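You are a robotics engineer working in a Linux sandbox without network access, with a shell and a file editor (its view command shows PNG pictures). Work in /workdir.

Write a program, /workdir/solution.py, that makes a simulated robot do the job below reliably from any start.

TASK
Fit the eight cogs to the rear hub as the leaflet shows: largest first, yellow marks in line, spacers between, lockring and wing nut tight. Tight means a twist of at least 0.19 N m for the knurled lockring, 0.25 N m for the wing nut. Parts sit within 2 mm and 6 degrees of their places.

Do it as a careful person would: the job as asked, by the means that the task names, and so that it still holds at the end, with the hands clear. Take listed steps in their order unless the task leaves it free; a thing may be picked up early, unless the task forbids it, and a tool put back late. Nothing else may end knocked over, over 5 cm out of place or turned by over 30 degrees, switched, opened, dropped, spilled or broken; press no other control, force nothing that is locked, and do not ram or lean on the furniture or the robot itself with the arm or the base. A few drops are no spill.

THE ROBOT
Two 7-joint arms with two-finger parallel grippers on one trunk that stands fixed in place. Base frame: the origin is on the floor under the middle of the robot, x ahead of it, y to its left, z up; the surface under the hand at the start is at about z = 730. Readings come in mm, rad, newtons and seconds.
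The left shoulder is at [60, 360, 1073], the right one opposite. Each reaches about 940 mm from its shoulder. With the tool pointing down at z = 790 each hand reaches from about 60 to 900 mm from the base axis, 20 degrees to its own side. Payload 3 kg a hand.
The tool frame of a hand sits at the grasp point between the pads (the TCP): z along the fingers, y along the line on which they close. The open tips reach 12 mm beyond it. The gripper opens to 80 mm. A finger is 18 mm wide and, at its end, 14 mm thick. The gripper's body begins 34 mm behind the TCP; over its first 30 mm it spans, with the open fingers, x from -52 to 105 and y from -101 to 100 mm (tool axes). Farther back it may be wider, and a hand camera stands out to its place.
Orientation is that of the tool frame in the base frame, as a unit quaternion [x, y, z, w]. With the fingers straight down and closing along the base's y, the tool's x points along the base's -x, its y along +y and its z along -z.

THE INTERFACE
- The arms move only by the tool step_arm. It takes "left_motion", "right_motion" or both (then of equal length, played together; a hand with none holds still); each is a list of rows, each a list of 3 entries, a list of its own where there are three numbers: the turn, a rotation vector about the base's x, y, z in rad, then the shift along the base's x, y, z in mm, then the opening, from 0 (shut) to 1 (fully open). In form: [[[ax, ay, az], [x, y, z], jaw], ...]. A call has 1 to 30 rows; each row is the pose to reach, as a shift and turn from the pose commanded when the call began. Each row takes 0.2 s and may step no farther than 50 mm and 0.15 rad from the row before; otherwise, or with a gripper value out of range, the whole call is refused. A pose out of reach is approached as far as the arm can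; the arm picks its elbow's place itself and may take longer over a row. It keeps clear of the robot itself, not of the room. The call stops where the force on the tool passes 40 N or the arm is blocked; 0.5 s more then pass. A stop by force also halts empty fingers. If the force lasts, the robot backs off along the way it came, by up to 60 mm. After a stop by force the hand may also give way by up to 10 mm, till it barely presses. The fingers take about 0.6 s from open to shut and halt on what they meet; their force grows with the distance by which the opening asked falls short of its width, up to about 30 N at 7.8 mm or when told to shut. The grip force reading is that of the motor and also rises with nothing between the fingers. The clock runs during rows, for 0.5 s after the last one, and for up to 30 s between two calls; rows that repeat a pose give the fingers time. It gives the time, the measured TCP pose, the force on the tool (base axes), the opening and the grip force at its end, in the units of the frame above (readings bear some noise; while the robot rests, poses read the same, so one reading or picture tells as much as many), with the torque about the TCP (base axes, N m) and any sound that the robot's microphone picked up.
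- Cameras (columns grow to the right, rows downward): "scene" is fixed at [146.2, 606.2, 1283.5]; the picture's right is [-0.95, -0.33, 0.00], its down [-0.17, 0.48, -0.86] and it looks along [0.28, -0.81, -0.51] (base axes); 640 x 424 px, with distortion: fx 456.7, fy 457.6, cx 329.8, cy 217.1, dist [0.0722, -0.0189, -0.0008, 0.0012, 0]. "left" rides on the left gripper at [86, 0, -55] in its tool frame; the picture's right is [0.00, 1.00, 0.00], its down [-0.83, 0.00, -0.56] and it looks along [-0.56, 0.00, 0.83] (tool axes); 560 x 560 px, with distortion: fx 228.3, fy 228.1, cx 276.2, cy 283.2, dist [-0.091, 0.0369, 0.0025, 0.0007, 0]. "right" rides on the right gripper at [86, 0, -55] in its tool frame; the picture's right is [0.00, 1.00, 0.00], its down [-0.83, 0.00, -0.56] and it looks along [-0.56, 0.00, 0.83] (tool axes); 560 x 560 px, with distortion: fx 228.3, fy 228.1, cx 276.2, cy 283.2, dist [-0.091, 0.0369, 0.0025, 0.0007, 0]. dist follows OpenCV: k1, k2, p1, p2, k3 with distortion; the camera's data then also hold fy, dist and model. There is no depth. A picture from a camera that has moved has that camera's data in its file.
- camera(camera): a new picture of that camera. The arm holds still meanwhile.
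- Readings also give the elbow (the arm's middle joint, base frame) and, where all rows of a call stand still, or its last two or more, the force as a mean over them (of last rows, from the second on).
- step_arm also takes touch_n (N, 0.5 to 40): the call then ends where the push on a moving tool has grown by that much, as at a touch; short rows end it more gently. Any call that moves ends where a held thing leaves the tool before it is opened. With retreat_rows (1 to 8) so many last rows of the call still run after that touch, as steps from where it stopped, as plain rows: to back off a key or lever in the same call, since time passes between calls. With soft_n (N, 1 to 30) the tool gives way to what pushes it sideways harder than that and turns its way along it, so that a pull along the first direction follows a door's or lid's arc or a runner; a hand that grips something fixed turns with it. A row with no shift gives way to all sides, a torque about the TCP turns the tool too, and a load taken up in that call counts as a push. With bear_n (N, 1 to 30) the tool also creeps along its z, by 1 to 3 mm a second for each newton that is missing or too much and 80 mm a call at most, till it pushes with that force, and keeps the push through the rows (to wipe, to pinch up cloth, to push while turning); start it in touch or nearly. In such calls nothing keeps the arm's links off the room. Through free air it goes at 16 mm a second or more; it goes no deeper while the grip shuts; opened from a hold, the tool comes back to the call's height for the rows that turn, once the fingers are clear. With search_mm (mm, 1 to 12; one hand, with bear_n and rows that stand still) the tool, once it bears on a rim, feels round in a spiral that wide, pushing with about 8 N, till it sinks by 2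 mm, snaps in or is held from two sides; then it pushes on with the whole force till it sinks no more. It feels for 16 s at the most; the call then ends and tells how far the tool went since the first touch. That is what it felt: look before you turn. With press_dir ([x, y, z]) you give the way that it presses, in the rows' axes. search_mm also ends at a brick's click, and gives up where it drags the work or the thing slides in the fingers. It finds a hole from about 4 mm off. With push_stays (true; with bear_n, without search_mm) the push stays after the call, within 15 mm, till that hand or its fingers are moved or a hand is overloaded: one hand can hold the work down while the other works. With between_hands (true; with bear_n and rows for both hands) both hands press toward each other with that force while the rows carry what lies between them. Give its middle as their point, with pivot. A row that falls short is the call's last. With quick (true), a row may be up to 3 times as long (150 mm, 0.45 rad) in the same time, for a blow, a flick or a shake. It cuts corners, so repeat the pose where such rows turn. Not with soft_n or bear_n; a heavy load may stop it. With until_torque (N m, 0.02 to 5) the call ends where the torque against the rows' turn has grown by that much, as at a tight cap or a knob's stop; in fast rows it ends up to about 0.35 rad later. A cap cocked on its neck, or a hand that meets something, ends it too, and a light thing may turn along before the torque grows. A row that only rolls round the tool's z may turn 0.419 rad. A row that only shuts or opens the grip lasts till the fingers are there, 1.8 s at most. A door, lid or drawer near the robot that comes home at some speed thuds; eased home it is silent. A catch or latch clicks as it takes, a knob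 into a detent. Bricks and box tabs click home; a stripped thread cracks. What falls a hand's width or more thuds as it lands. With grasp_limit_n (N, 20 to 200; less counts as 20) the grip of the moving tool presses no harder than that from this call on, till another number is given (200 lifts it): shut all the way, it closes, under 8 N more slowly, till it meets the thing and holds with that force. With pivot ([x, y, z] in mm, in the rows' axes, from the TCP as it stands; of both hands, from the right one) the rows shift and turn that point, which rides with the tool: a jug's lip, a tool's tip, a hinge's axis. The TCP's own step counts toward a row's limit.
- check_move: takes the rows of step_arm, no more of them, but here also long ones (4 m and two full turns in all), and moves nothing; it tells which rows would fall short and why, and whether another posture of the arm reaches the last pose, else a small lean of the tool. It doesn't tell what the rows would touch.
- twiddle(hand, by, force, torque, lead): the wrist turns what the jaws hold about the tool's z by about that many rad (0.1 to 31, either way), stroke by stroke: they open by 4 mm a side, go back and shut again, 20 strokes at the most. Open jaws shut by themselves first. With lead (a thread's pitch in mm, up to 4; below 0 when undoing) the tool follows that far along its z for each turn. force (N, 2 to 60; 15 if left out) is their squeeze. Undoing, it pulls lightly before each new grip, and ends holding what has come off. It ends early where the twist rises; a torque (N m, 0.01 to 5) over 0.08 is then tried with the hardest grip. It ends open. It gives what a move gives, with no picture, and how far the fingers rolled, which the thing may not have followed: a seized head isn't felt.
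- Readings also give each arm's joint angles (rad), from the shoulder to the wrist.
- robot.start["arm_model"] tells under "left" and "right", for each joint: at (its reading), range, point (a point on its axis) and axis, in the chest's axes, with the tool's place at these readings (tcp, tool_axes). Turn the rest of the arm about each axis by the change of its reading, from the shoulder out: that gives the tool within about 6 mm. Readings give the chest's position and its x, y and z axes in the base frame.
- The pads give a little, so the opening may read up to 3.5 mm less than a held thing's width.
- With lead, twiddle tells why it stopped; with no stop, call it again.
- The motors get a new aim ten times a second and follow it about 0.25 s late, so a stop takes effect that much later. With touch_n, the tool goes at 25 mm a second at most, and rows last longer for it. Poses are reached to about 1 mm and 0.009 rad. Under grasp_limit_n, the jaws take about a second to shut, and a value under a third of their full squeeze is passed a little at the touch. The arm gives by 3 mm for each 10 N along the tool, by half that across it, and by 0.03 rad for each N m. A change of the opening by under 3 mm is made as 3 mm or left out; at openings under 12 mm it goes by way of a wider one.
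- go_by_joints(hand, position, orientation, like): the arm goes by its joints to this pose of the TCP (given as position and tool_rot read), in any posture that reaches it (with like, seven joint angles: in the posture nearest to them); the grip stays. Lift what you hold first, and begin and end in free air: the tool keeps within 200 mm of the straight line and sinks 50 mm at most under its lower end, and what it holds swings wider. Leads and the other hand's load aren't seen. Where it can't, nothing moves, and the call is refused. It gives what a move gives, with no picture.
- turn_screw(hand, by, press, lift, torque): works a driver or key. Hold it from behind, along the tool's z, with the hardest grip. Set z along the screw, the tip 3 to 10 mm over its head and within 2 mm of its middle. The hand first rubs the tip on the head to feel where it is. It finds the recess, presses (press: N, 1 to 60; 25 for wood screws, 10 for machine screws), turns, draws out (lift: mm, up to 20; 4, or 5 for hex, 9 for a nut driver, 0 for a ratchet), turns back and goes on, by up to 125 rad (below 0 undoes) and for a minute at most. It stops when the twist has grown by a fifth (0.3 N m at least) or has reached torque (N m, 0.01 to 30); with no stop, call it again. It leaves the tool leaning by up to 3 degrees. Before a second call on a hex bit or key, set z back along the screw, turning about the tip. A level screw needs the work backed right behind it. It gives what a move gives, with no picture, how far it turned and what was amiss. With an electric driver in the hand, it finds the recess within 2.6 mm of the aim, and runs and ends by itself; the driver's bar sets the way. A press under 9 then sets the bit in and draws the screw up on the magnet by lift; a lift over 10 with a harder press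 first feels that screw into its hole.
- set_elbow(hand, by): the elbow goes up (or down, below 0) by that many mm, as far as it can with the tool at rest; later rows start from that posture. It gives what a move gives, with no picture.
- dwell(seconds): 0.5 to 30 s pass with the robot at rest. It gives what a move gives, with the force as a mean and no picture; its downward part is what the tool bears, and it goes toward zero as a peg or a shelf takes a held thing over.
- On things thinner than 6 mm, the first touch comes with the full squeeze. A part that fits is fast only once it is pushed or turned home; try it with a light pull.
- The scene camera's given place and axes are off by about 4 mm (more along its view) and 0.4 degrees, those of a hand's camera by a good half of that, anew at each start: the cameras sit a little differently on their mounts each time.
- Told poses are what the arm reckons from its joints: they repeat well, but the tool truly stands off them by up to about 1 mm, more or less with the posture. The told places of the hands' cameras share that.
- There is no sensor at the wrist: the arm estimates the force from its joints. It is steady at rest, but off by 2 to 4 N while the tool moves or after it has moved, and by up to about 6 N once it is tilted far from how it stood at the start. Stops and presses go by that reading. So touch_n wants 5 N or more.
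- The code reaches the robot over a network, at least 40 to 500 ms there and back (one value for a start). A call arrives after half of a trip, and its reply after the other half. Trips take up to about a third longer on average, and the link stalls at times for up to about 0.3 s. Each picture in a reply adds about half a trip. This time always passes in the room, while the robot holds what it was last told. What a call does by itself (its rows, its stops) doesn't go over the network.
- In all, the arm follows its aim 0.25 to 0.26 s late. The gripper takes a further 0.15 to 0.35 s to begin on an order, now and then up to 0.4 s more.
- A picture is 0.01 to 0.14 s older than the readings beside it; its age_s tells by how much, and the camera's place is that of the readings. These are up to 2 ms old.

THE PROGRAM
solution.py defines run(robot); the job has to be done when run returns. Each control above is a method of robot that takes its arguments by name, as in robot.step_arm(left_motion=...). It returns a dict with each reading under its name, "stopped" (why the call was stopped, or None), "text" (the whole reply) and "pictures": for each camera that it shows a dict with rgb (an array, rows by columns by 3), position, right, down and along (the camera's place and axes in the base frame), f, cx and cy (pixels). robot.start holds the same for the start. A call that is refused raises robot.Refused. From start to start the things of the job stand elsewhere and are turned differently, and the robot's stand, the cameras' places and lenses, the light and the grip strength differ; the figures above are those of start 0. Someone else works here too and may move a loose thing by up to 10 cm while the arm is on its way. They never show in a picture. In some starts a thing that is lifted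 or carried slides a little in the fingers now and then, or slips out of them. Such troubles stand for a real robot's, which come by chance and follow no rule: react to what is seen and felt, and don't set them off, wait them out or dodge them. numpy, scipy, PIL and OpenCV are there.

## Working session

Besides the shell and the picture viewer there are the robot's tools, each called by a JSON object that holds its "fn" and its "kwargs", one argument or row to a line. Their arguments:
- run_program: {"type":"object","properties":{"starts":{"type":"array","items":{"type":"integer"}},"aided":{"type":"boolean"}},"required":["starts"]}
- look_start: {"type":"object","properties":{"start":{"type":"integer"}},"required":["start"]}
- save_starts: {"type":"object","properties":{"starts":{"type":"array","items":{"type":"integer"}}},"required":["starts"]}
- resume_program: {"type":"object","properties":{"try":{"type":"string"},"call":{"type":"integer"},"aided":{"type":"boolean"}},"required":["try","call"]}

Start 0 reads:
time_s: 0.0
left_position: [535.4, 112.4, 1078.1]
left_tool_rot: [-0.001, 1.0, 0.0, 0.001]
left_ft_force: [0.2, 0.2, -0.1]
left_wrist_torque: [-0.05, 0.01, 0.01]
left_width: 79.9
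left_finger_force: 0.1
left_joint angles: [0.375, -0.04, 0.105, 2.098, 0.003, 1.082, 0.478]
left_elbow: [120.9, 327.1, 1392.2]
right_position: [518.8, -260.5, 1083.1]
right_tool_rot: [0.0, 1.0, 0.0, 0.0]
right_ft_force: [-0.2, -0.3, -0.2]
right_wrist_torque: [0.01, 0.03, 0.03]
right_width: 79.9
right_finger_force: 0.0
right_joint angles: [0.099, -0.244, 0.106, 2.307, 0.03, 1.077, 0.19]
right_elbow: [62.0, -351.0, 1399.0]
chest position: [0.0, -0.0, 1073.0]
chest axes: [[1.0, 0.0004, 0.0], [-0.0004, 1.0, 0.0], [0.0, 0.0, 1.0]]
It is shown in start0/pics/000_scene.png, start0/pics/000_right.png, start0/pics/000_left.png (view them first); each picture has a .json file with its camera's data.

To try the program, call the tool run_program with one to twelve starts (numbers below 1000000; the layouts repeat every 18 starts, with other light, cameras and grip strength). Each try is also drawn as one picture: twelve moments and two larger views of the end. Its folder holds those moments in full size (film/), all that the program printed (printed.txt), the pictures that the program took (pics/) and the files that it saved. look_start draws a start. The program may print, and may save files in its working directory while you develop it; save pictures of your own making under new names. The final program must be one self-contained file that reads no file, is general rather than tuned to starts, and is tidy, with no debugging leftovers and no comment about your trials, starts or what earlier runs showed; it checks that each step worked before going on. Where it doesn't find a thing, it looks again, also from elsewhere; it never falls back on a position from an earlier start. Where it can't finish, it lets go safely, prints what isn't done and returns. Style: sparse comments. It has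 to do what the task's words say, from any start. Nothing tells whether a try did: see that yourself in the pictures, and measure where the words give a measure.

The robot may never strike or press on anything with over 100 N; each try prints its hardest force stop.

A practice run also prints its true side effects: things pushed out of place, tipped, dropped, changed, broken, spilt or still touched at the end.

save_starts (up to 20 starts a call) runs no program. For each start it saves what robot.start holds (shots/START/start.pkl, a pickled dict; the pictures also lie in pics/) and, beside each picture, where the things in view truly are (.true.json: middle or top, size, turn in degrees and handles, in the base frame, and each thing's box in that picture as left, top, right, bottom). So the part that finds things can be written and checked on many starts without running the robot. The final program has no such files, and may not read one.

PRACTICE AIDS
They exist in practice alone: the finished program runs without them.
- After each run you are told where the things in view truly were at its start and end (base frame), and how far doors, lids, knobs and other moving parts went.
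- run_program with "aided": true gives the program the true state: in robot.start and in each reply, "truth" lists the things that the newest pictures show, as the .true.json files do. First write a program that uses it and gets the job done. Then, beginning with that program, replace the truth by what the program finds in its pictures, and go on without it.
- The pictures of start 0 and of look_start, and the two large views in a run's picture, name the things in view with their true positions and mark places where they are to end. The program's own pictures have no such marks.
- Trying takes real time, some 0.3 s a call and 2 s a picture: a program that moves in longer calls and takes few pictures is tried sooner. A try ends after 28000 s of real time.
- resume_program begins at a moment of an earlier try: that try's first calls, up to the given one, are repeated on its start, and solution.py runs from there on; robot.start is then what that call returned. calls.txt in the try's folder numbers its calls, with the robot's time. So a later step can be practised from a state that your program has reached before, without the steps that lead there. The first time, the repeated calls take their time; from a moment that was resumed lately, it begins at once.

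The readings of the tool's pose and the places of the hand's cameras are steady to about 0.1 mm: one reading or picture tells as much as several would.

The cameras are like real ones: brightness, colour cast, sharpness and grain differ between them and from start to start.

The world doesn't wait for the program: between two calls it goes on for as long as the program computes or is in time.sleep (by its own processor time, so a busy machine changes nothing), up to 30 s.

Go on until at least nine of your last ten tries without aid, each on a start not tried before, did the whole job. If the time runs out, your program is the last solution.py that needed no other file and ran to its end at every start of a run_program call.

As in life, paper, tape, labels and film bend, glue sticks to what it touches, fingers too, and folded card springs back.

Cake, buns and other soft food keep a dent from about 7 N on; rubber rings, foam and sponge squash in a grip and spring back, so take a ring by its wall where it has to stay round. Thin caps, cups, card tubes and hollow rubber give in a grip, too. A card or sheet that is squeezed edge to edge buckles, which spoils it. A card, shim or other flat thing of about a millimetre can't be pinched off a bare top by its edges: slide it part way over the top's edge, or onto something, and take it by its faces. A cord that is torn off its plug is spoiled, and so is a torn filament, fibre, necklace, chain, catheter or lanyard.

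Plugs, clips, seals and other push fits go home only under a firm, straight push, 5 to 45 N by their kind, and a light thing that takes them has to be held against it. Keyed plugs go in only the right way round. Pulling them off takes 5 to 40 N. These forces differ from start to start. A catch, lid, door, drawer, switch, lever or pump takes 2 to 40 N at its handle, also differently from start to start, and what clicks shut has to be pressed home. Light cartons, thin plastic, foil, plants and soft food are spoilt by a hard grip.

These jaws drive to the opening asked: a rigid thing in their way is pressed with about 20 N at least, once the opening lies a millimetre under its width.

```bash
cd /workdir; ls -laR . | head -100; cat start0/pics/*.json; nproc; free -g; python3 -V; python3 -c "import cv2, scipy, numpy; print(cv2.__version__, scipy.__version__, numpy.__version__)"
```

```text
.:
total 16
drwxr-xr-x  4 agent agent 4096 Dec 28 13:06 .
drwxr-xr-x 22 root  root  4096 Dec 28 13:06 ..
drwxr-xr-x  2 agent agent 4096 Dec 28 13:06 pics
drwxr-xr-x  3 agent agent 4096 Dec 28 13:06 start0

./pics:
total 8
drwxr-xr-x 2 agent agent 4096 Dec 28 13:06 .
drwxr-xr-x 4 agent agent 4096 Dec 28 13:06 ..

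./start0:
total 12
drwxr-xr-x 3 agent agent 4096 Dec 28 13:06 .
drwxr-xr-x 4 agent agent 4096 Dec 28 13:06 ..
drwxr-xr-x 2 agent agent 4096 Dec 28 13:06 pics

./start0/pics:
total 1216
drwxr-xr-x 2 agent agent   4096 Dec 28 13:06 .
drwxr-xr-x 3 agent agent   4096 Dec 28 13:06 ..
-rw-r--r-- 1 agent agent    270 Jan  1  1970 000_left.json
-rw-r--r-- 1 agent agent 398000 Jan  1  1970 000_left.png
-rw-r--r-- 1 agent agent    270 Jan  1  1970 000_right.json
-rw-r--r-- 1 agent agent 400973 Jan  1  1970 000_right.png
-rw-r--r-- 1 agent agent    275 Jan  1  1970 000_scene.json
-rw-r--r-- 1 agent agent 418133 Jan  1  1970 000_scene.png
{"position": [449.7, 112.3, 1133.2], "right": [-0.0025, 1.0, 0.0004], "down": [0.8259, 0.0019, 0.5639], "along": [0.5639, 0.0018, -0.8259], "f": 228.3, "cx": 276.2, "cy": 283.2, "fy": 228.1, "dist": [-0.091, 0.0369, 0.0025, 0.0007, 0], "model": "radial", "age_s": 0.028}{"position": [432.1, -261.3, 1136.8], "right": [-0.0022, 1.0, -0.0005], "down": [0.8264, 0.0021, 0.563], "along": [0.563, 0.0009, -0.8264], "f": 228.3, "cx": 276.2, "cy": 283.2, "fy": 228.1, "dist": [-0.091, 0.0369, 0.0025, 0.0007, 0], "model": "radial", "age_s": 0.047}{"position": [146.2, 606.2, 1283.5], "right": [-0.9453, -0.3261, 0.0], "down": [-0.1657, 0.4802, -0.8613], "along": [0.2809, -0.8143, -0.508], "f": 456.7, "cx": 329.8, "cy": 217.1, "fy": 457.6, "dist": [0.0722, -0.0189, -0.0008, 0.0012, 0], "model": "radial", "age_s": 0.044}2
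               total        used        free      shared  buff/cache   available
Mem:               3           0           3           0           0           3
Swap:              0           0           0
Python 3.13.15
4.12.0 1.16.1 2.3.5
```

View /workdir/start0/pics/000_scene.png

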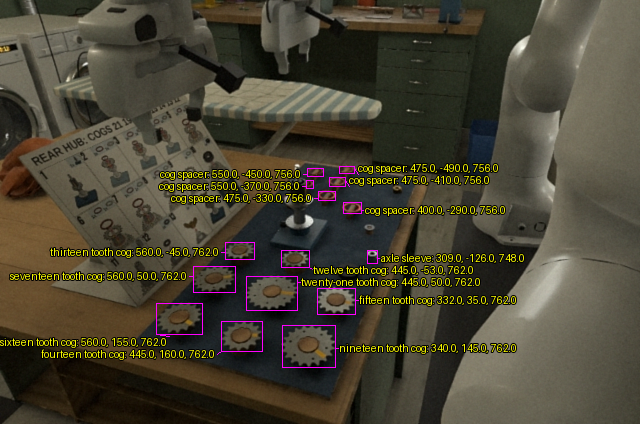

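View /workdir/start0/pics/000_right.png

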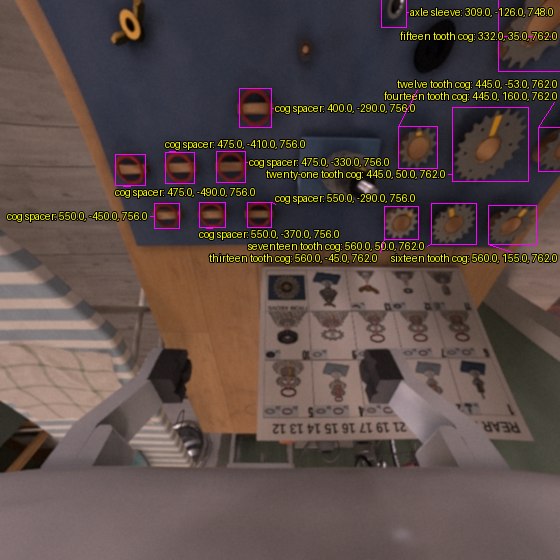

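View /workdir/start0/pics/000_left.png

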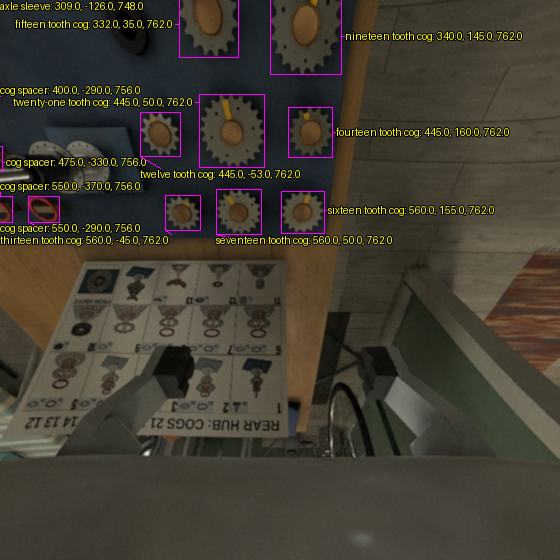

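{"fn": "save_starts", "kwargs": {
  "starts": [0,1,2,3,4,5,6,7,8,9,10,11,12,13,14,15,16,17]
}}

```text
shots/0: start.pkl, pics/000_scene.true.json, pics/000_right.true.json, pics/000_left.true.json
shots/1: start.pkl, pics/000_scene.true.json, pics/000_right.true.json, pics/000_left.true.json
shots/2: start.pkl, pics/000_scene.true.json, pics/000_right.true.json, pics/000_left.true.json
shots/3: start.pkl, pics/000_scene.true.json, pics/000_right.true.json, pics/000_left.true.json
shots/4: start.pkl, pics/000_scene.true.json, pics/000_right.true.json, pics/000_left.true.json
shots/5: start.pkl, pics/000_scene.true.json, pics/000_right.true.json, pics/000_left.true.json
shots/6: start.pkl, pics/000_scene.true.json, pics/000_right.true.json, pics/000_left.true.json
shots/7: start.pkl, pics/000_scene.true.json, pics/000_right.true.json, pics/000_left.true.json
shots/8: start.pkl, pics/000_scene.true.json, pics/000_right.true.json, pics/000_left.true.json
shots/9: start.pkl, pics/000_scene.true.json, pics/000_right.true.json, pics/000_left.true.json
shots/10: start.pkl, pics/000_scene.true.json, pics/000_right.true.json, pics/000_left.true.json
shots/11: start.pkl, pics/000_scene.true.json, pics/000_right.true.json, pics/000_left.true.json
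shots/12: start.pkl, pics/000_scene.true.json, pics/000_right.true.json, pics/000_left.true.json
shots/13: start.pkl, pics/000_scene.true.json, pics/000_right.true.json, pics/000_left.true.json
shots/14: start.pkl, pics/000_scene.true.json, pics/000_right.true.json, pics/000_left.true.json
shots/15: start.pkl, pics/000_scene.true.json, pics/000_right.true.json, pics/000_left.true.json
shots/16: start.pkl, pics/000_scene.true.json, pics/000_right.true.json, pics/000_left.true.json
shots/17: start.pkl, pics/000_scene.true.json, pics/000_right.true.json, pics/000_left.true.json
```

```bash
cd /workdir; ls -la shots/0 shots/0/pics; cat shots/0/pics/000_scene.true.json; echo; python3 -c "
import pickle
s=pickle.load(open('shots/0/start.pkl','rb'))
for k,v in s.items():
    if k=='pictures':
        for c,p in v.items(): print(c,{a:(b if a!='rgb' else b.shape) for a,b in p.items()})
    else: print(k,v)
"
```

```text
shots/0:
total 2652
drwxr-xr-x  3 agent agent    4096 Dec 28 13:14 .
drwxr-xr-x 20 agent agent    4096 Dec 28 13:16 ..
drwxr-xr-x  2 agent agent    4096 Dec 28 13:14 pics
-rw-r--r--  1 agent agent 2700679 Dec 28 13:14 start.pkl

shots/0/pics:
total 1212
drwxr-xr-x 2 agent agent   4096 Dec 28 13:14 .
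drwxr-xr-x 3 agent agent   4096 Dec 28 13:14 ..
-rw-r--r-- 1 agent agent    270 Jan  1  1970 000_left.json
-rw-r--r-- 1 agent agent 392544 Jan  1  1970 000_left.png
-rw-r--r-- 1 agent agent   2686 Jan  1  1970 000_left.true.json
-rw-r--r-- 1 agent agent    270 Jan  1  1970 000_right.json
-rw-r--r-- 1 agent agent 395935 Jan  1  1970 000_right.png
-rw-r--r-- 1 agent agent   2754 Jan  1  1970 000_right.true.json
-rw-r--r-- 1 agent agent    275 Jan  1  1970 000_scene.json
-rw-r--r-- 1 agent agent 416983 Jan  1  1970 000_scene.png
-rw-r--r-- 1 agent agent   2758 Jan  1  1970 000_scene.true.json
{"time_s": 0.0, "things": [{"name": "twenty-one tooth cog", "centre": [445.0, 50.0, 762.0], "size": [87.0, 88.0, 2.0], "yaw": -80.0, "tilt": 0, "foot_top_z": [761.0, 763.0], "box": [246, 276, 297, 310]}, {"name": "cog spacer", "centre": [550.0, -290.0, 756.0], "size": [42.0, 42.0, 3.0], "yaw": -90.0, "tilt": 0, "foot_top_z": [755.0, 758.0]}, {"name": "nineteen tooth cog", "centre": [340.0, 145.0, 762.0], "size": [79.0, 80.0, 2.0], "yaw": -115.0, "tilt": 0, "foot_top_z": [761.0, 763.0], "box": [282, 325, 335, 367]}, {"name": "cog spacer", "centre": [550.0, -370.0, 756.0], "size": [42.0, 42.0, 3.0], "yaw": -90.0, "tilt": 0, "foot_top_z": [755.0, 758.0], "box": [306, 180, 313, 188]}, {"name": "seventeen tooth cog", "centre": [560.0, 50.0, 762.0], "size": [71.0, 72.0, 2.0], "yaw": -60.0, "tilt": 0, "foot_top_z": [761.0, 763.0], "box": [193, 266, 235, 292]}, {"name": "cog spacer", "centre": [550.0, -450.0, 756.0], "size": [42.0, 42.0, 3.0], "yaw": -90.0, "tilt": 0, "foot_top_z": [755.0, 758.0], "box": [307, 168, 323, 176]}, {"name": "sixteen tooth cog", "centre": [560.0, 155.0, 762.0], "size": [67.0, 68.0, 2.0], "yaw": -105.0, "tilt": 0, "foot_top_z": [761.0, 763.0], "box": [156, 303, 202,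 334]}, {"name": "cog spacer", "centre": [475.0, -330.0, 756.0], "size": [42.0, 42.0, 3.0], "yaw": -90.0, "tilt": 0, "foot_top_z": [755.0, 758.0], "box": [318, 191, 335, 200]}, {"name": "fifteen tooth cog", "centre": [332.0, 35.0, 762.0], "size": [63.0, 64.0, 2.0], "yaw": -90.0, "tilt": 0, "foot_top_z": [761.0, 763.0], "box": [317, 288, 355, 314]}, {"name": "cog spacer", "centre": [475.0, -410.0, 756.0], "size": [42.0, 42.0, 3.0], "yaw": -90.0, "tilt": 0, "foot_top_z": [755.0, 758.0], "box": [329, 177, 345, 186]}, {"name": "fourteen tooth cog", "centre": [445.0, 160.0, 762.0], "size": [59.0, 60.0, 2.0], "yaw": -70.0, "tilt": 0, "foot_top_z": [761.0, 763.0], "box": [221, 321, 262, 351]}, {"name": "cog spacer", "centre": [475.0, -490.0, 756.0], "size": [42.0, 42.0, 3.0], "yaw": -90.0, "tilt": 0, "foot_top_z": [755.0, 758.0], "box": [339, 166, 354, 173]}, {"name": "thirteen tooth cog", "centre": [560.0, -45.0, 762.0], "size": [55.0, 56.0, 2.0], "yaw": -125.0, "tilt": 0, "foot_top_z": [761.0, 763.0], "box": [225, 242, 254, 259]}, {"name": "cog spacer", "centre": [400.0, -290.0, 756.0], "size": [42.0, 42.0, 3.0], "yaw": -90.0, "tilt": 0, "foot_top_z": [755.0, 758.0], "box": [343, 202, 361, 213]}, {"name": "twelve tooth cog", "centre": [445.0, -53.0, 762.0], "size": [51.0, 52.0, 2.0], "yaw": -75.0, "tilt": 0, "foot_top_z": [761.0, 763.0], "box": [281, 250, 309, 267]}, {"name": "axle sleeve", "centre": [309.0, -126.0, 748.0], "size": [18.0, 18.0, 18.0], "yaw": 16.0, "tilt": 0, "foot_top_z": [739.0, 757.0], "box": [367, 250, 377, 263]}]}
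stopped None
text time_s: 0.0
left_position: [535.4, 112.4, 1078.1]
left_tool_rot: [-0.001, 1.0, 0.0, 0.001]
left_ft_force: [0.2, 0.2, -0.1]
left_wrist_torque: [-0.05, 0.01, 0.01]
left_width: 79.9
left_finger_force: 0.1
left_joint angles: [0.375, -0.04, 0.105, 2.098, 0.003, 1.082, 0.478]
left_elbow: [120.9, 327.1, 1392.2]
right_position: [518.8, -260.5, 1083.1]
right_tool_rot: [0.0, 1.0, 0.0, 0.0]
right_ft_force: [-0.2, -0.3, -0.2]
right_wrist_torque: [0.01, 0.03, 0.03]
right_width: 79.9
right_finger_force: 0.0
right_joint angles: [0.099, -0.244, 0.106, 2.307, 0.03, 1.077, 0.19]
right_elbow: [62.0, -351.0, 1399.0]
chest position: [0.0, -0.0, 1073.0]
chest axes: [[1.0, 0.0004, 0.0], [-0.0004, 1.0, 0.0], [0.0, 0.0, 1.0]]
time_s 0.0
left_position [535.4, 112.4, 1078.1]
left_tool_rot [-0.001, 1.0, 0.0, 0.001]
left_ft_force [0.2, 0.2, -0.1]
left_wrist_torque [-0.05, 0.01, 0.01]
left_width 79.9
left_finger_force 0.1
left_joint angles [0.375, -0.04, 0.105, 2.098, 0.003, 1.082, 0.478]
left_elbow [120.9, 327.1, 1392.2]
right_position [518.8, -260.5, 1083.1]
right_tool_rot [0.0, 1.0, 0.0, 0.0]
right_ft_force [-0.2, -0.3, -0.2]
right_wrist_torque [0.01, 0.03, 0.03]
right_width 79.9
right_finger_force 0.0
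right_joint angles [0.099, -0.244, 0.106, 2.307, 0.03, 1.077, 0.19]
right_elbow [62.0, -351.0, 1399.0]
chest position [0.0, -0.0, 1073.0]
chest axes [[1.0, 0.0004, 0.0], [-0.0004, 1.0, 0.0], [0.0, 0.0, 1.0]]
scene {'position': array([ 146.2,  606.2, 1283.5]), 'right': array([-0.9453, -0.3261,  0.    ]), 'down': array([-0.1657,  0.4802, -0.8613]), 'along': array([ 0.2809, -0.8143, -0.508 ]), 'f': 456.7, 'cx': 329.8, 'cy': 217.1, 'fy': 457.6, 'dist': array([ 0.0722, -0.0189, -0.0008,  0.0012,  0.    ]), 'model': 'radial', 'age_s': 0.044, 'rgb': (424, 640, 3)}
right {'position': array([ 432.1, -261.3, 1136.8]), 'right': array([-2.2e-03,  1.0e+00, -5.0e-04]), 'down': array([0.8264, 0.0021, 0.563 ]), 'along': array([ 0.563 ,  0.0009, -0.8264]), 'f': 228.3, 'cx': 276.2, 'cy': 283.2, 'fy': 228.1, 'dist': array([-0.091 ,  0.0369,  0.0025,  0.0007,  0.    ]), 'model': 'radial', 'age_s': 0.047, 'rgb': (560, 560, 3)}
left {'position': array([ 449.7,  112.3, 1133.2]), 'right': array([-2.5e-03,  1.0e+00,  4.0e-04]), 'down': array([0.8259, 0.0019, 0.5639]), 'along': array([ 0.5639,  0.0018, -0.8259]), 'f': 228.3, 'cx': 276.2, 'cy': 283.2, 'fy': 228.1, 'dist': array([-0.091 ,  0.0369,  0.0025,  0.0007,  0.    ]), 'model': 'radial', 'age_s': 0.028, 'rgb': (560, 560, 3)}
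arm_model {'left': {'at': [0.37507, -0.03944, 0.1042, 2.09736, 0.00367, 1.08263, 0.47839], 'range': [[-2.86234, 2.86234], [-1.72788, 1.72788], [-2.86234, 2.86234], [0.10472, 3.03687], [-2.86234, 2.86234], [-0.57596, 3.12414], [-3.64774, 2.07694]], 'point': [[60.0, 360.0, 0.0], [60.0, 360.0, 0.0], [48.4, 364.6, 315.8], [121.6, 326.5, 319.0], [457.1, 152.7, 212.1], [457.1, 152.7, 212.1], [535.4, 112.3, 105.1]], 'axis': [[0.0, 0.0, -1.0], [0.3664, 0.9305, 0.0], [0.0367, -0.0144, -0.9992], [0.4611, 0.8873, 0.0041], [-0.7849, 0.4057, 0.4683], [0.4596, 0.8881, 0.0009], [-0.0011, -0.0004, 1.0]], 'slides': [False, False, False, False, False, False, False], 'tcp': [535.5, 112.3, 5.1], 'tool_axes': [[-1.0, -0.0008, -0.0011], [-0.0008, 1.0, 0.0004], [0.0011, 0.0004, -1.0]]}, 'right': {'at': [0.10018, -0.24417, 0.10664, 2.3075, 0.02915, 1.07722, 0.18937], 'range': [[-2.86234, 2.86234], [-1.72788, 1.72788], [-2.86234, 2.86234], [0.10472, 3.03687], [-2.86234, 2.86234], [-0.57596, 3.12414], [-3.64774, 2.07694]], 'point': [[60.0, -360.0, 0.0], [60.0, -360.0, 0.0], [-16.0, -367.6, 306.6], [62.3, -350.9, 326.5], [432.3, -277.4, 217.1], [432.3, -277.4, 217.1], [518.7, -260.8, 110.1]], 'axis': [[0.0, 0.0, 1.0], [-0.0999, 0.995, 0.0], [-0.2406, -0.0242, 0.9703], [-0.2022, 0.979, -0.0258], [0.8648, 0.1661, -0.4739], [-0.1887, 0.982, -0.0001], [-0.0001, -0.0002, -1.0]], 'slides': [False, False, False, False, False, False, False], 'tcp': [518.7, -260.8, 10.1], 'tool_axes': [[-1.0, -0.0005, 0.0001], [-0.0005, 1.0, -0.0002], [-0.0001, -0.0002, -1.0]]}}
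```

```bash
cd /workdir; python3 -c "
import json,glob
for s in range(18):
    d={}
    for c in ['scene','left','right']:
        for t in json.load(open(f'shots/{s}/pics/000_{c}.true.json'))['things']:
            d[(t['name'],tuple(t['centre']))]=t
    print('start',s)
    print('   ', '; '.join(f\"{k[0].replace(' tooth cog','')} {[int(x) for x in k[1]]} y{int(t['yaw'])}\" for k,t in sorted(d.items())))
"
python3 -c "
from PIL import Image
for k in range(2):
    W=Image.new('RGB',(640*3,424*3))
    for i in range(9):
        W.paste(Image.open(f'shots/{k*9+i}/pics/000_scene.png'),((i%3)*640,(i//3)*424))
    W.save(f'/tmp/scenes{k}.png')
"
```

```text
start 0
    axle sleeve [309, -126, 748] y16; cog spacer [400, -290, 756] y-90; cog spacer [475, -490, 756] y-90; cog spacer [475, -410, 756] y-90; cog spacer [475, -330, 756] y-90; cog spacer [550, -450, 756] y-90; cog spacer [550, -370, 756] y-90; cog spacer [550, -290, 756] y-90; fifteen [332, 35, 762] y-90; fourteen [445, 160, 762] y-70; nineteen [340, 145, 762] y-115; seventeen [560, 50, 762] y-60; sixteen [560, 155, 762] y-105; thirteen [560, -45, 762] y-125; twelve [445, -53, 762] y-75; twenty-one [445, 50, 762] y-80
start 1
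    axle sleeve [371, 99, 748] y41; cog spacer [400, -190, 756] y-90; cog spacer [475, -390, 756] y-90; cog spacer [475, -310, 756] y-90; cog spacer [475, -230, 756] y-90; cog spacer [550, -350, 756] y-90; cog spacer [550, -270, 756] y-90; cog spacer [550, -190, 756] y-90; fifteen [332, 135, 762] y-90; fourteen [445, 260, 762] y-70; nineteen [340, 245, 762] y-115; seventeen [560, 150, 762] y-60; sixteen [560, 255, 762] y-105; thirteen [560, 55, 762] y-125; twelve [445, 47, 762] y-75; twenty-one [445, 150, 762] y-80
start 2
    axle sleeve [420, 200, 748] y-85; cog spacer [400, -190, 756] y-90; cog spacer [475, -390, 756] y-90; cog spacer [475, -310, 756] y-90; cog spacer [475, -230, 756] y-90; cog spacer [550, -350, 756] y-90; cog spacer [550, -270, 756] y-90; cog spacer [550, -190, 756] y-90; fifteen [332, 135, 762] y-90; fourteen [445, 260, 762] y-70; nineteen [340, 245, 762] y-115; seventeen [560, 150, 762] y-60; sixteen [560, 255, 762] y-105; thirteen [560, 55, 762] y-125; twelve [445, 47, 762] y-75; twenty-one [445, 150, 762] y-80
start 3
    axle sleeve [653, -27, 748] y110; cog spacer [450, -140, 756] y-90; cog spacer [525, -340, 756] y-90; cog spacer [525, -260, 756] y-90; cog spacer [525, -180, 756] y-90; cog spacer [600, -300, 756] y-90; cog spacer [600, -220, 756] y-90; cog spacer [600, -140, 756] y-90; fifteen [382, 185, 762] y-90; fourteen [495, 310, 762] y-70; nineteen [390, 295, 762] y-115; seventeen [610, 200, 762] y-60; sixteen [610, 305, 762] y-105; thirteen [610, 105, 762] y-125; twelve [495, 97, 762] y-75; twenty-one [495, 200, 762] y-80
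start 4
    axle sleeve [265, -247, 739] y88; cog spacer [400, -190, 756] y-90; cog spacer [475, -390, 756] y-90; cog spacer [475, -310, 756] y-90; cog spacer [475, -230, 756] y-90; cog spacer [550, -350, 756] y-90; cog spacer [550, -270, 756] y-90; cog spacer [550, -190, 756] y-90; fifteen [332, 135, 762] y-90; fourteen [445, 260, 762] y-70; nineteen [340, 245, 762] y-115; seventeen [560, 150, 762] y-60; sixteen [560, 255, 762] y-105; thirteen [560, 55, 762] y-125; twelve [445, 47, 762] y-75; twenty-one [445, 150, 762] y-80
start 5
    axle sleeve [578, -242, 748] y41; cog spacer [400, -290, 756] y-90; cog spacer [475, -490, 756] y-90; cog spacer [475, -410, 756] y-90; cog spacer [475, -330, 756] y-90; cog spacer [550, -450, 756] y-90; cog spacer [550, -370, 756] y-90; cog spacer [550, -290, 756] y-90; fifteen [332, 35, 762] y-90; fourteen [445, 160, 762] y-70; nineteen [340, 145, 762] y-115; seventeen [560, 50, 762] y-60; sixteen [560, 155, 762] y-105; thirteen [560, -45, 762] y-125; twelve [445, -53, 762] y-75; twenty-one [445, 50, 762] y-80
start 6
    axle sleeve [695, -82, 748] y-22; cog spacer [500, -240, 756] y-90; cog spacer [575, -440, 756] y-90; cog spacer [575, -360, 756] y-90; cog spacer [575, -280, 756] y-90; cog spacer [650, -400, 756] y-90; cog spacer [650, -320, 756] y-90; cog spacer [650, -240, 756] y-90; fifteen [432, 85, 762] y-90; fourteen [545, 210, 762] y-70; nineteen [440, 195, 762] y-115; seventeen [660, 100, 762] y-60; sixteen [660, 205, 762] y-105; thirteen [660, 5, 762] y-125; twelve [545, -3, 762] y-75; twenty-one [545, 100, 762] y-80
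start 7
    axle sleeve [658, -40, 748] y-79; cog spacer [500, -140, 756] y-90; cog spacer [575, -340, 756] y-90; cog spacer [575, -260, 756] y-90; cog spacer [575, -180, 756] y-90; cog spacer [650, -300, 756] y-90; cog spacer [650, -220, 756] y-90; cog spacer [650, -140, 756] y-90; fifteen [432, 185, 762] y-90; fourteen [545, 310, 762] y-70; nineteen [440, 295, 762] y-115; seventeen [660, 200, 762] y-60; sixteen [660, 305, 762] y-105; thirteen [660, 105, 762] y-125; twelve [545, 97, 762] y-75; twenty-one [545, 200, 762] y-80
start 8
    axle sleeve [491, 113, 748] y-179; cog spacer [400, -190, 756] y-90; cog spacer [475, -390, 756] y-90; cog spacer [475, -310, 756] y-90; cog spacer [475, -230, 756] y-90; cog spacer [550, -350, 756] y-90; cog spacer [550, -270, 756] y-90; cog spacer [550, -190, 756] y-90; fifteen [332, 135, 762] y-90; fourteen [445, 260, 762] y-70; nineteen [340, 245, 762] y-115; seventeen [560, 150, 762] y-60; sixteen [560, 255, 762] y-105; thirteen [560, 55, 762] y-125; twelve [445, 47, 762] y-75; twenty-one [445, 150, 762] y-80
start 9
    axle sleeve [318, -201, 748] y1; cog spacer [400, -190, 756] y-90; cog spacer [475, -390, 756] y-90; cog spacer [475, -310, 756] y-90; cog spacer [475, -230, 756] y-90; cog spacer [550, -350, 756] y-90; cog spacer [550, -270, 756] y-90; cog spacer [550, -190, 756] y-90; fifteen [332, 135, 762] y-90; fourteen [445, 260, 762] y-70; nineteen [340, 245, 762] y-115; seventeen [560, 150, 762] y-60; sixteen [560, 255, 762] y-105; thirteen [560, 55, 762] y-125; twelve [445, 47, 762] y-75; twenty-one [445, 150, 762] y-80
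start 10
    axle sleeve [559, -31, 748] y22; cog spacer [400, -190, 756] y-90; cog spacer [475, -390, 756] y-90; cog spacer [475, -310, 756] y-90; cog spacer [475, -230, 756] y-90; cog spacer [550, -350, 756] y-90; cog spacer [550, -270, 756] y-90; cog spacer [550, -190, 756] y-90; fifteen [332, 135, 762] y-90; fourteen [445, 260, 762] y-70; nineteen [340, 245, 762] y-115; seventeen [560, 150, 762] y-60; sixteen [560, 255, 762] y-105; thirteen [560, 55, 762] y-125; twelve [445, 47, 762] y-75; twenty-one [445, 150, 762] y-80
start 11
    axle sleeve [485, 240, 748] y-100; cog spacer [400, -190, 756] y-90; cog spacer [475, -390, 756] y-90; cog spacer [475, -310, 756] y-90; cog spacer [475, -230, 756] y-90; cog spacer [550, -350, 756] y-90; cog spacer [550, -270, 756] y-90; cog spacer [550, -190, 756] y-90; fifteen [332, 135, 762] y-90; fourteen [445, 260, 762] y-70; nineteen [340, 245, 762] y-115; seventeen [560, 150, 762] y-60; sixteen [560, 255, 762] y-105; thirteen [560, 55, 762] y-125; twelve [445, 47, 762] y-75; twenty-one [445, 150, 762] y-80
start 12
    axle sleeve [516, 124, 748] y135; cog spacer [400, -190, 756] y-90; cog spacer [475, -390, 756] y-90; cog spacer [475, -310, 756] y-90; cog spacer [475, -230, 756] y-90; cog spacer [550, -350, 756] y-90; cog spacer [550, -270, 756] y-90; cog spacer [550, -190, 756] y-90; fifteen [332, 135, 762] y-90; fourteen [445, 260, 762] y-70; nineteen [340, 245, 762] y-115; seventeen [560, 150, 762] y-60; sixteen [560, 255, 762] y-105; thirteen [560, 55, 762] y-125; twelve [445, 47, 762] y-75; twenty-one [445, 150, 762] y-80
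start 13
    axle sleeve [383, -237, 748] y-109; cog spacer [400, -190, 756] y-90; cog spacer [475, -390, 756] y-90; cog spacer [475, -310, 756] y-90; cog spacer [475, -230, 756] y-90; cog spacer [550, -350, 756] y-90; cog spacer [550, -270, 756] y-90; cog spacer [550, -190, 756] y-90; fifteen [332, 135, 762] y-90; fourteen [445, 260, 762] y-70; nineteen [340, 245, 762] y-115; seventeen [560, 150, 762] y-60; sixteen [560, 255, 762] y-105; thirteen [560, 55, 762] y-125; twelve [445, 47, 762] y-75; twenty-one [445, 150, 762] y-80
start 14
    axle sleeve [376, 255, 748] y104; cog spacer [400, -140, 756] y-90; cog spacer [475, -340, 756] y-90; cog spacer [475, -260, 756] y-90; cog spacer [475, -180, 756] y-90; cog spacer [550, -300, 756] y-90; cog spacer [550, -220, 756] y-90; cog spacer [550, -140, 756] y-90; fifteen [332, 185, 762] y-90; fourteen [445, 310, 762] y-70; nineteen [340, 295, 762] y-115; seventeen [560, 200, 762] y-60; sixteen [560, 305, 762] y-105; thirteen [560, 105, 762] y-125; twelve [445, 97, 762] y-75; twenty-one [445, 200, 762] y-80
start 15
    axle sleeve [395, -386, 748] y-176; cog spacer [400, -190, 756] y-90; cog spacer [475, -390, 756] y-90; cog spacer [475, -310, 756] y-90; cog spacer [475, -230, 756] y-90; cog spacer [550, -350, 756] y-90; cog spacer [550, -270, 756] y-90; cog spacer [550, -190, 756] y-90; fifteen [332, 135, 762] y-90; fourteen [445, 260, 762] y-70; nineteen [340, 245, 762] y-115; seventeen [560, 150, 762] y-60; sixteen [560, 255, 762] y-105; thirteen [560, 55, 762] y-125; twelve [445, 47, 762] y-75; twenty-one [445, 150, 762] y-80
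start 16
    axle sleeve [542, 93, 748] y-55; cog spacer [500, -190, 756] y-90; cog spacer [575, -390, 756] y-90; cog spacer [575, -310, 756] y-90; cog spacer [575, -230, 756] y-90; cog spacer [650, -350, 756] y-90; cog spacer [650, -270, 756] y-90; cog spacer [650, -190, 756] y-90; fifteen [432, 135, 762] y-90; fourteen [545, 260, 762] y-70; nineteen [440, 245, 762] y-115; seventeen [660, 150, 762] y-60; sixteen [660, 255, 762] y-105; thirteen [660, 55, 762] y-125; twelve [545, 47, 762] y-75; twenty-one [545, 150, 762] y-80
start 17
    axle sleeve [348, 88, 748] y-49; cog spacer [450, -290, 756] y-90; cog spacer [525, -490, 756] y-90; cog spacer [525, -410, 756] y-90; cog spacer [525, -330, 756] y-90; cog spacer [600, -450, 756] y-90; cog spacer [600, -370, 756] y-90; cog spacer [600, -290, 756] y-90; fifteen [382, 35, 762] y-90; fourteen [495, 160, 762] y-70; nineteen [390, 145, 762] y-115; seventeen [610, 50, 762] y-60; sixteen [610, 155, 762] y-105; thirteen [610, -45, 762] y-125; twelve [495, -53, 762] y-75; twenty-one [495, 50, 762] y-80
```

View /tmp/scenes0.png

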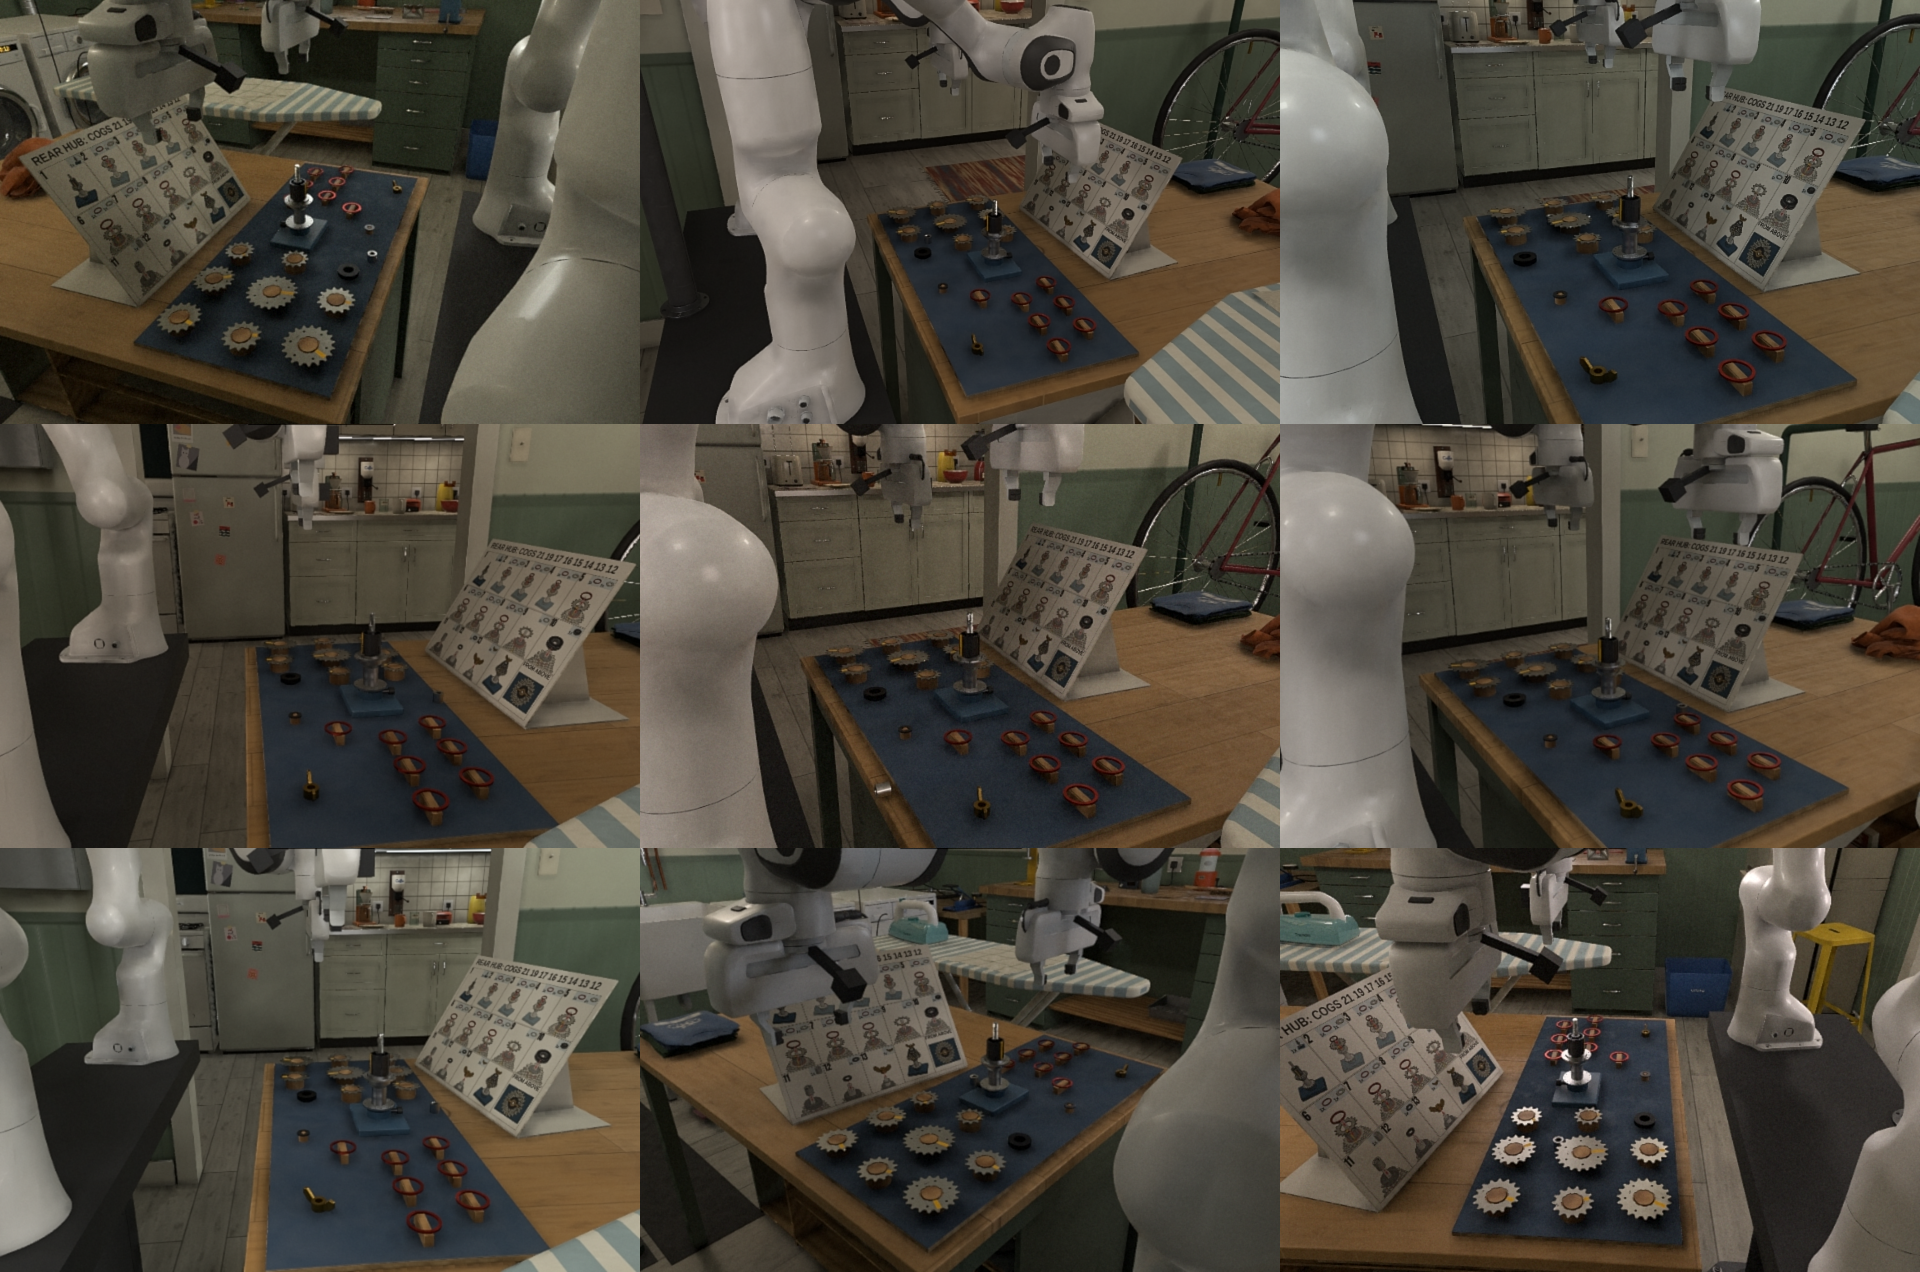

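```bash
mkdir -p /workdir/dev; cd /workdir; cat > dev/base.py <<'EOF'
import numpy as np, cv2, time, pickle, json
from scipy.spatial.transform import Rotation as Rot

DOWN = np.array([[-1., 0, 0], [0, 1, 0], [0, 0, -1]])
def Rz(a): return Rot.from_rotvec([0, 0, a]).as_matrix()
def Ry(a): return Rot.from_rotvec([0, a, 0]).as_matrix()
def Rx(a): return Rot.from_rotvec([a, 0, 0]).as_matrix()

class Arm:
    def __init__(s, robot, side):
        s.r, s.side = robot, side
        s.p = np.array(robot.start[side + '_position'], float)
        s.R = Rot.from_quat(robot.start[side + '_tool_rot']).as_matrix()
        s.jaw = robot.start[side + '_width'] / 80
        s.jaw = min(1, s.jaw)
        s.last = robot.start
    def go(s, p=None, R=None, jaw=None, step=40, hold=0, **kw):
        p = s.p if p is None else np.array(p, float)
        R = s.R if R is None else R
        jaw = s.jaw if jaw is None else jaw
        while True:
            d = p - s.p
            w = Rot.from_matrix(R @ s.R.T).as_rotvec()
            n = max(1, int(np.ceil(max(np.linalg.norm(d) / step, np.linalg.norm(w) / 0.13))))
            m = min(n, 30 - hold)
            rows = [[(w * k / n).tolist(), (d * k / n).tolist(), jaw] for k in range(1, m + 1)]
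            if m == n: rows += [rows[-1]] * hold
            out = s.r.step_arm(**{s.side + '_motion': rows}, **kw)
            s.last = out
            s.jaw = jaw
            if out['stopped']:
                s.p = np.array(out[s.side + '_position'], float)
                s.R = Rot.from_quat(out[s.side + '_tool_rot']).as_matrix()
                print('STOP', out['stopped'])
                return out
            s.p = s.p + d * m / n
            s.R = Rot.from_rotvec(w * m / n).as_matrix() @ s.R
            if m == n: return out
    def cam_to(s, c, R):
        return s.go(np.array(c, float) - R @ [86, 0, -55], R)
EOF
cat dev/base.py > solution.py; cat >> solution.py <<'EOF'

def run(robot):
    print(robot.start.get('truth'))
    print([a for a in dir(robot) if not a.startswith('_')])
    L, R = Arm(robot, 'left'), Arm(robot, 'right')
    o = R.go([480, -330, 1080], DOWN)
    print(o['text']); print(o.keys(), o['pictures'].keys())
    L.go([480, 300, 1080], DOWN)
    for y in (-120, -30, 60):
        R.cam_to([560, y, 990], Ry(-0.3) @ DOWN)
        o = robot.camera(camera='right')
        print(o['text'])
    R.go([480, -330, 1080], DOWN)
    R.go([470, -170, 900], DOWN)
    robot.camera(camera='right')
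    R.go([400, -170, 850], DOWN)
    robot.camera(camera='right')
    R.go([400, -290, 800], DOWN)
    robot.camera(camera='right')
    R.go([350, -220, 790], DOWN)
    robot.camera(camera='right')
    R.go([350, -420, 800], DOWN)
    robot.camera(camera='right')
    R.go([380, -80, 810], DOWN)
    robot.camera(camera='right')
    R.go([445, 50, 810], DOWN)
    robot.camera(camera='right')
    R.go([445, 50, 1000], DOWN)
EOF
```

```text
(no output)
```

{"fn": "run_program", "kwargs": {
  "starts": [0],
  "aided": true
}}

```text
start 0: the program ran to its end; ended at 31 s after 24 calls; force stops 0; side effects: none; picture: runs/002_start0/film.png
truly, at the start (base frame, mm): twenty-one tooth cog middle [445.0, 50.0, 762.0], turned -80.0 degrees; cog spacer middle [550.0, -290.0, 756.0], turned -90.0 degrees; nineteen tooth cog middle [340.0, 145.0, 762.0], turned -115.0 degrees; cog spacer middle [550.0, -370.0, 756.0], turned -90.0 degrees; seventeen tooth cog middle [560.0, 50.0, 762.0], turned -60.0 degrees; cog spacer middle [550.0, -450.0, 756.0], turned -90.0 degrees; sixteen tooth cog middle [560.0, 155.0, 762.0], turned -105.0 degrees; cog spacer middle [475.0, -330.0, 756.0], turned -90.0 degrees; fifteen tooth cog middle [332.0, 35.0, 762.0], turned -90.0 degrees; cog spacer middle [475.0, -410.0, 756.0], turned -90.0 degrees; fourteen tooth cog middle [445.0, 160.0, 762.0], turned -70.0 degrees; cog spacer middle [475.0, -490.0, 756.0], turned -90.0 degrees; thirteen tooth cog middle [560.0, -45.0, 762.0], turned -125.0 degrees; cog spacer middle [400.0, -290.0, 756.0], turned -90.0 degrees; twelve tooth cog middle [445.0, -53.0, 762.0], turned -75.0 degrees; axle sleeve middle [309.0, -126.0, 748.0], turned 16.0 degrees
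truly, at the end (base frame, mm): twenty-one tooth cog middle [445.0, 50.0, 762.0], turned -80.0 degrees; cog spacer middle [550.0, -290.0, 756.0], turned -90.0 degrees; nineteen tooth cog middle [340.0, 145.0, 762.0], turned -115.0 degrees; cog spacer middle [550.0, -370.0, 756.0], turned -90.0 degrees; seventeen tooth cog middle [560.0, 50.0, 762.0], turned -60.0 degrees; cog spacer middle [550.0, -450.0, 756.0], turned -90.0 degrees; sixteen tooth cog middle [560.0, 155.0, 762.0], turned -105.0 degrees; cog spacer middle [475.0, -330.0, 756.0], turned -90.0 degrees; fifteen tooth cog middle [332.0, 35.0, 762.0], turned -90.0 degrees; cog spacer middle [475.0, -410.0, 756.0], turned -90.0 degrees; fourteen tooth cog middle [445.0, 160.0, 762.0], turned -70.0 degrees; cog spacer middle [475.0, -490.0, 756.0], turned -90.0 degrees; thirteen tooth cog middle [560.0, -45.0, 762.0], turned -125.0 degrees; cog spacer middle [400.0, -290.0, 756.0], turned -90.0 degrees; twelve tooth cog middle [445.0, -53.0, 762.0], turned -75.0 degrees; axle sleeve middle [309.0, -126.0, 748.0], turned 16.0 degrees
[42.0, 42.0, 3.0], 'yaw': -90.0, 'tilt': 0, 'foot_top_z': [755.0, 758.0]}, {'name': 'fifteen tooth cog', 'centre': [332.0, 35.0, 762.0], 'size': [63.0, 64.0, 2.0], 'yaw': -90.0, 'tilt': 0, 'foot_top_z': [761.0, 763.0]}, {'name': 'cog spacer', 'centre': [475.0, -410.0, 756.0], 'size': [42.0, 42.0, 3.0], 'yaw': -90.0, 'tilt': 0, 'foot_top_z': [755.0, 758.0]}, {'name': 'fourteen tooth cog', 'centre': [445.0, 160.0, 762.0], 'size': [59.0, 60.0, 2.0], 'yaw': -70.0, 'tilt': 0, 'foot_top_z': [761.0, 763.0]}, {'name': 'cog spacer', 'centre': [475.0, -490.0, 756.0], 'size': [42.0, 42.0, 3.0], 'yaw': -90.0, 'tilt': 0, 'foot_top_z': [755.0, 758.0]}, {'name': 'thirteen tooth cog', 'centre':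 [560.0, -45.0, 762.0], 'size': [55.0, 56.0, 2.0], 'yaw': -125.0, 'tilt': 0, 'foot_top_z': [761.0, 763.0]}, {'name': 'cog spacer', 'centre': [400.0, -290.0, 756.0], 'size': [42.0, 42.0, 3.0], 'yaw': -90.0, 'tilt': 0, 'foot_top_z': [755.0, 758.0]}, {'name': 'twelve tooth cog', 'centre': [445.0, -53.0, 762.0], 'size': [51.0, 52.0, 2.0], 'yaw': -75.0, 'tilt': 0, 'foot_top_z': [761.0, 763.0]}, {'name': 'axle sleeve', 'centre': [309.0, -126.0, 748.0], 'size': [18.0, 18.0, 18.0], 'yaw': 16.0, 'tilt': 0, 'foot_top_z': [739.0, 757.0]}]
['Refused', 'start']
time_s: 1.1
left_position: [535.3, 112.5, 1078.1]
left_tool_rot: [-0.001, 1.0, 0.0, 0.0]
left_ft_force: [-1.0, 1.1, -0.1]
left_wrist_torque: [-0.17, -0.25, -0.07]
left_width: 79.9
left_finger_force: 0.0
left_joint angles: [0.375, -0.04, 0.105, 2.098, 0.003, 1.082, 0.478]
left_elbow: [120.9, 327.1, 1392.2]
right_position: [480.0, -330.8, 1080.0]
right_tool_rot: [-0.001, 1.0, 0.001, 0.001]
right_ft_force: [1.1, 2.6, 1.8]
right_wrist_torque: [-0.11, 0.18, 0.07]
right_width: 79.9
right_finger_force: 0.1
right_joint angles: [0.047, -0.393, 0.019, 2.459, 0.01, 1.073, 0.058]
right_elbow: [15.1, -361.1, 1396.1]
right joints allow a turn about the tool's z of: [2.793, -4.538]
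chest position: [0.2, 0.2, 1073.0]
chest axes: [[1.0, 0.0, -0.0002], [0.0, 1.0, -0.0002], [0.0002, 0.0002, 1.0]]
dict_keys(['stopped', 'text', 'time_s', 'left_position', 'left_tool_rot', 'left_ft_force', 'left_wrist_torque', 'left_width', 'left_finger_force', 'left_joint angles', 'left_elbow', 'right_position', 'right_tool_rot', 'right_ft_force', 'right_wrist_torque', 'right_width', 'right_finger_force', 'right_joint angles', 'right_elbow', "right joints allow a turn about the tool's z of", 'chest position', 'chest axes', 'truth', 'pictures']) dict_keys([])
taken
taken
taken
```

```bash
cd /workdir; ls -R runs/002_start0 | head -60; cat runs/002_start0/calls.txt | cut -c1-200 | head -30; cat > dev/mont.py <<'EOF'
import sys
from PIL import Image
def mont(files, out, cols=3, scale=1, crop=None, rot=0):
    ims=[Image.open(f).convert('RGB') for f in files]
    if crop: ims=[i.crop(crop) for i in ims]
    if rot: ims=[i.rotate(rot) for i in ims]
    ims=[i.resize((int(i.width*scale),int(i.height*scale)),Image.LANCZOS) for i in ims]
    w,h=max(i.width for i in ims),max(i.height for i in ims)
    rows=(len(ims)+cols-1)//cols
    W=Image.new('RGB',(w*cols,h*rows))
    for k,i in enumerate(ims): W.paste(i,((k%cols)*w,(k//cols)*h))
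    W.save(out)
if __name__=='__main__':
    import argparse
    a=argparse.ArgumentParser(); a.add_argument('files',nargs='+'); a.add_argument('-o',default='/tmp/m.png'); a.add_argument('-c',type=int,default=3); a.add_argument('-s',type=float,default=1); a.add_argument('--crop',type=int,nargs=4); a.add_argument('-r',type=int,default=0)
    a=a.parse_args(); mont(a.files,a.o,a.c,a.s,a.crop,a.r)
EOF
python3 dev/mont.py $(ls runs/002_start0/pics/*right.png | sed -n 2,4p) -r 180 -s 1.2
```

```text
runs/002_start0:
calls.txt
film
film.png
pics
printed.txt
solution.py

runs/002_start0/film:
00_0s.png
01_0s.png
02_5s.png
03_5s.png
04_13s.png
05_13s.png
06_19s.png
07_19s.png
08_26s.png
09_26s.png
10_31s.png
11_31s.png

runs/002_start0/pics:
000_left.json
000_left.png
000_right.json
000_right.png
000_scene.json
000_scene.png
005_right.json
005_right.png
007_right.json
007_right.png
009_right.json
009_right.png
013_right.json
013_right.png
015_right.json
015_right.png
018_right.json
018_right.png
020_right.json
020_right.png
022_right.json
022_right.png
025_right.json
025_right.png
027_right.json
027_right.png
1 1.1 s step_arm
2 2.8 s step_arm
3 5.1 s step_arm
4 5.4 s camera
5 6.8 s step_arm
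6 7.0 s camera
7 8.4 s step_arm
8 8.6 s camera
9 12.6 s step_arm
10 15.4 s step_arm
11 15.6 s camera
12 17.0 s step_arm
13 17.2 s camera
14 19.0 s step_arm
15 19.2 s camera
16 20.8 s step_arm
17 21.0 s camera
18 23.2 s step_arm
19 23.4 s camera
20 26.0 s step_arm
21 26.2 s camera
22 27.8 s step_arm
23 28.0 s camera
24 30.5 s step_arm
```

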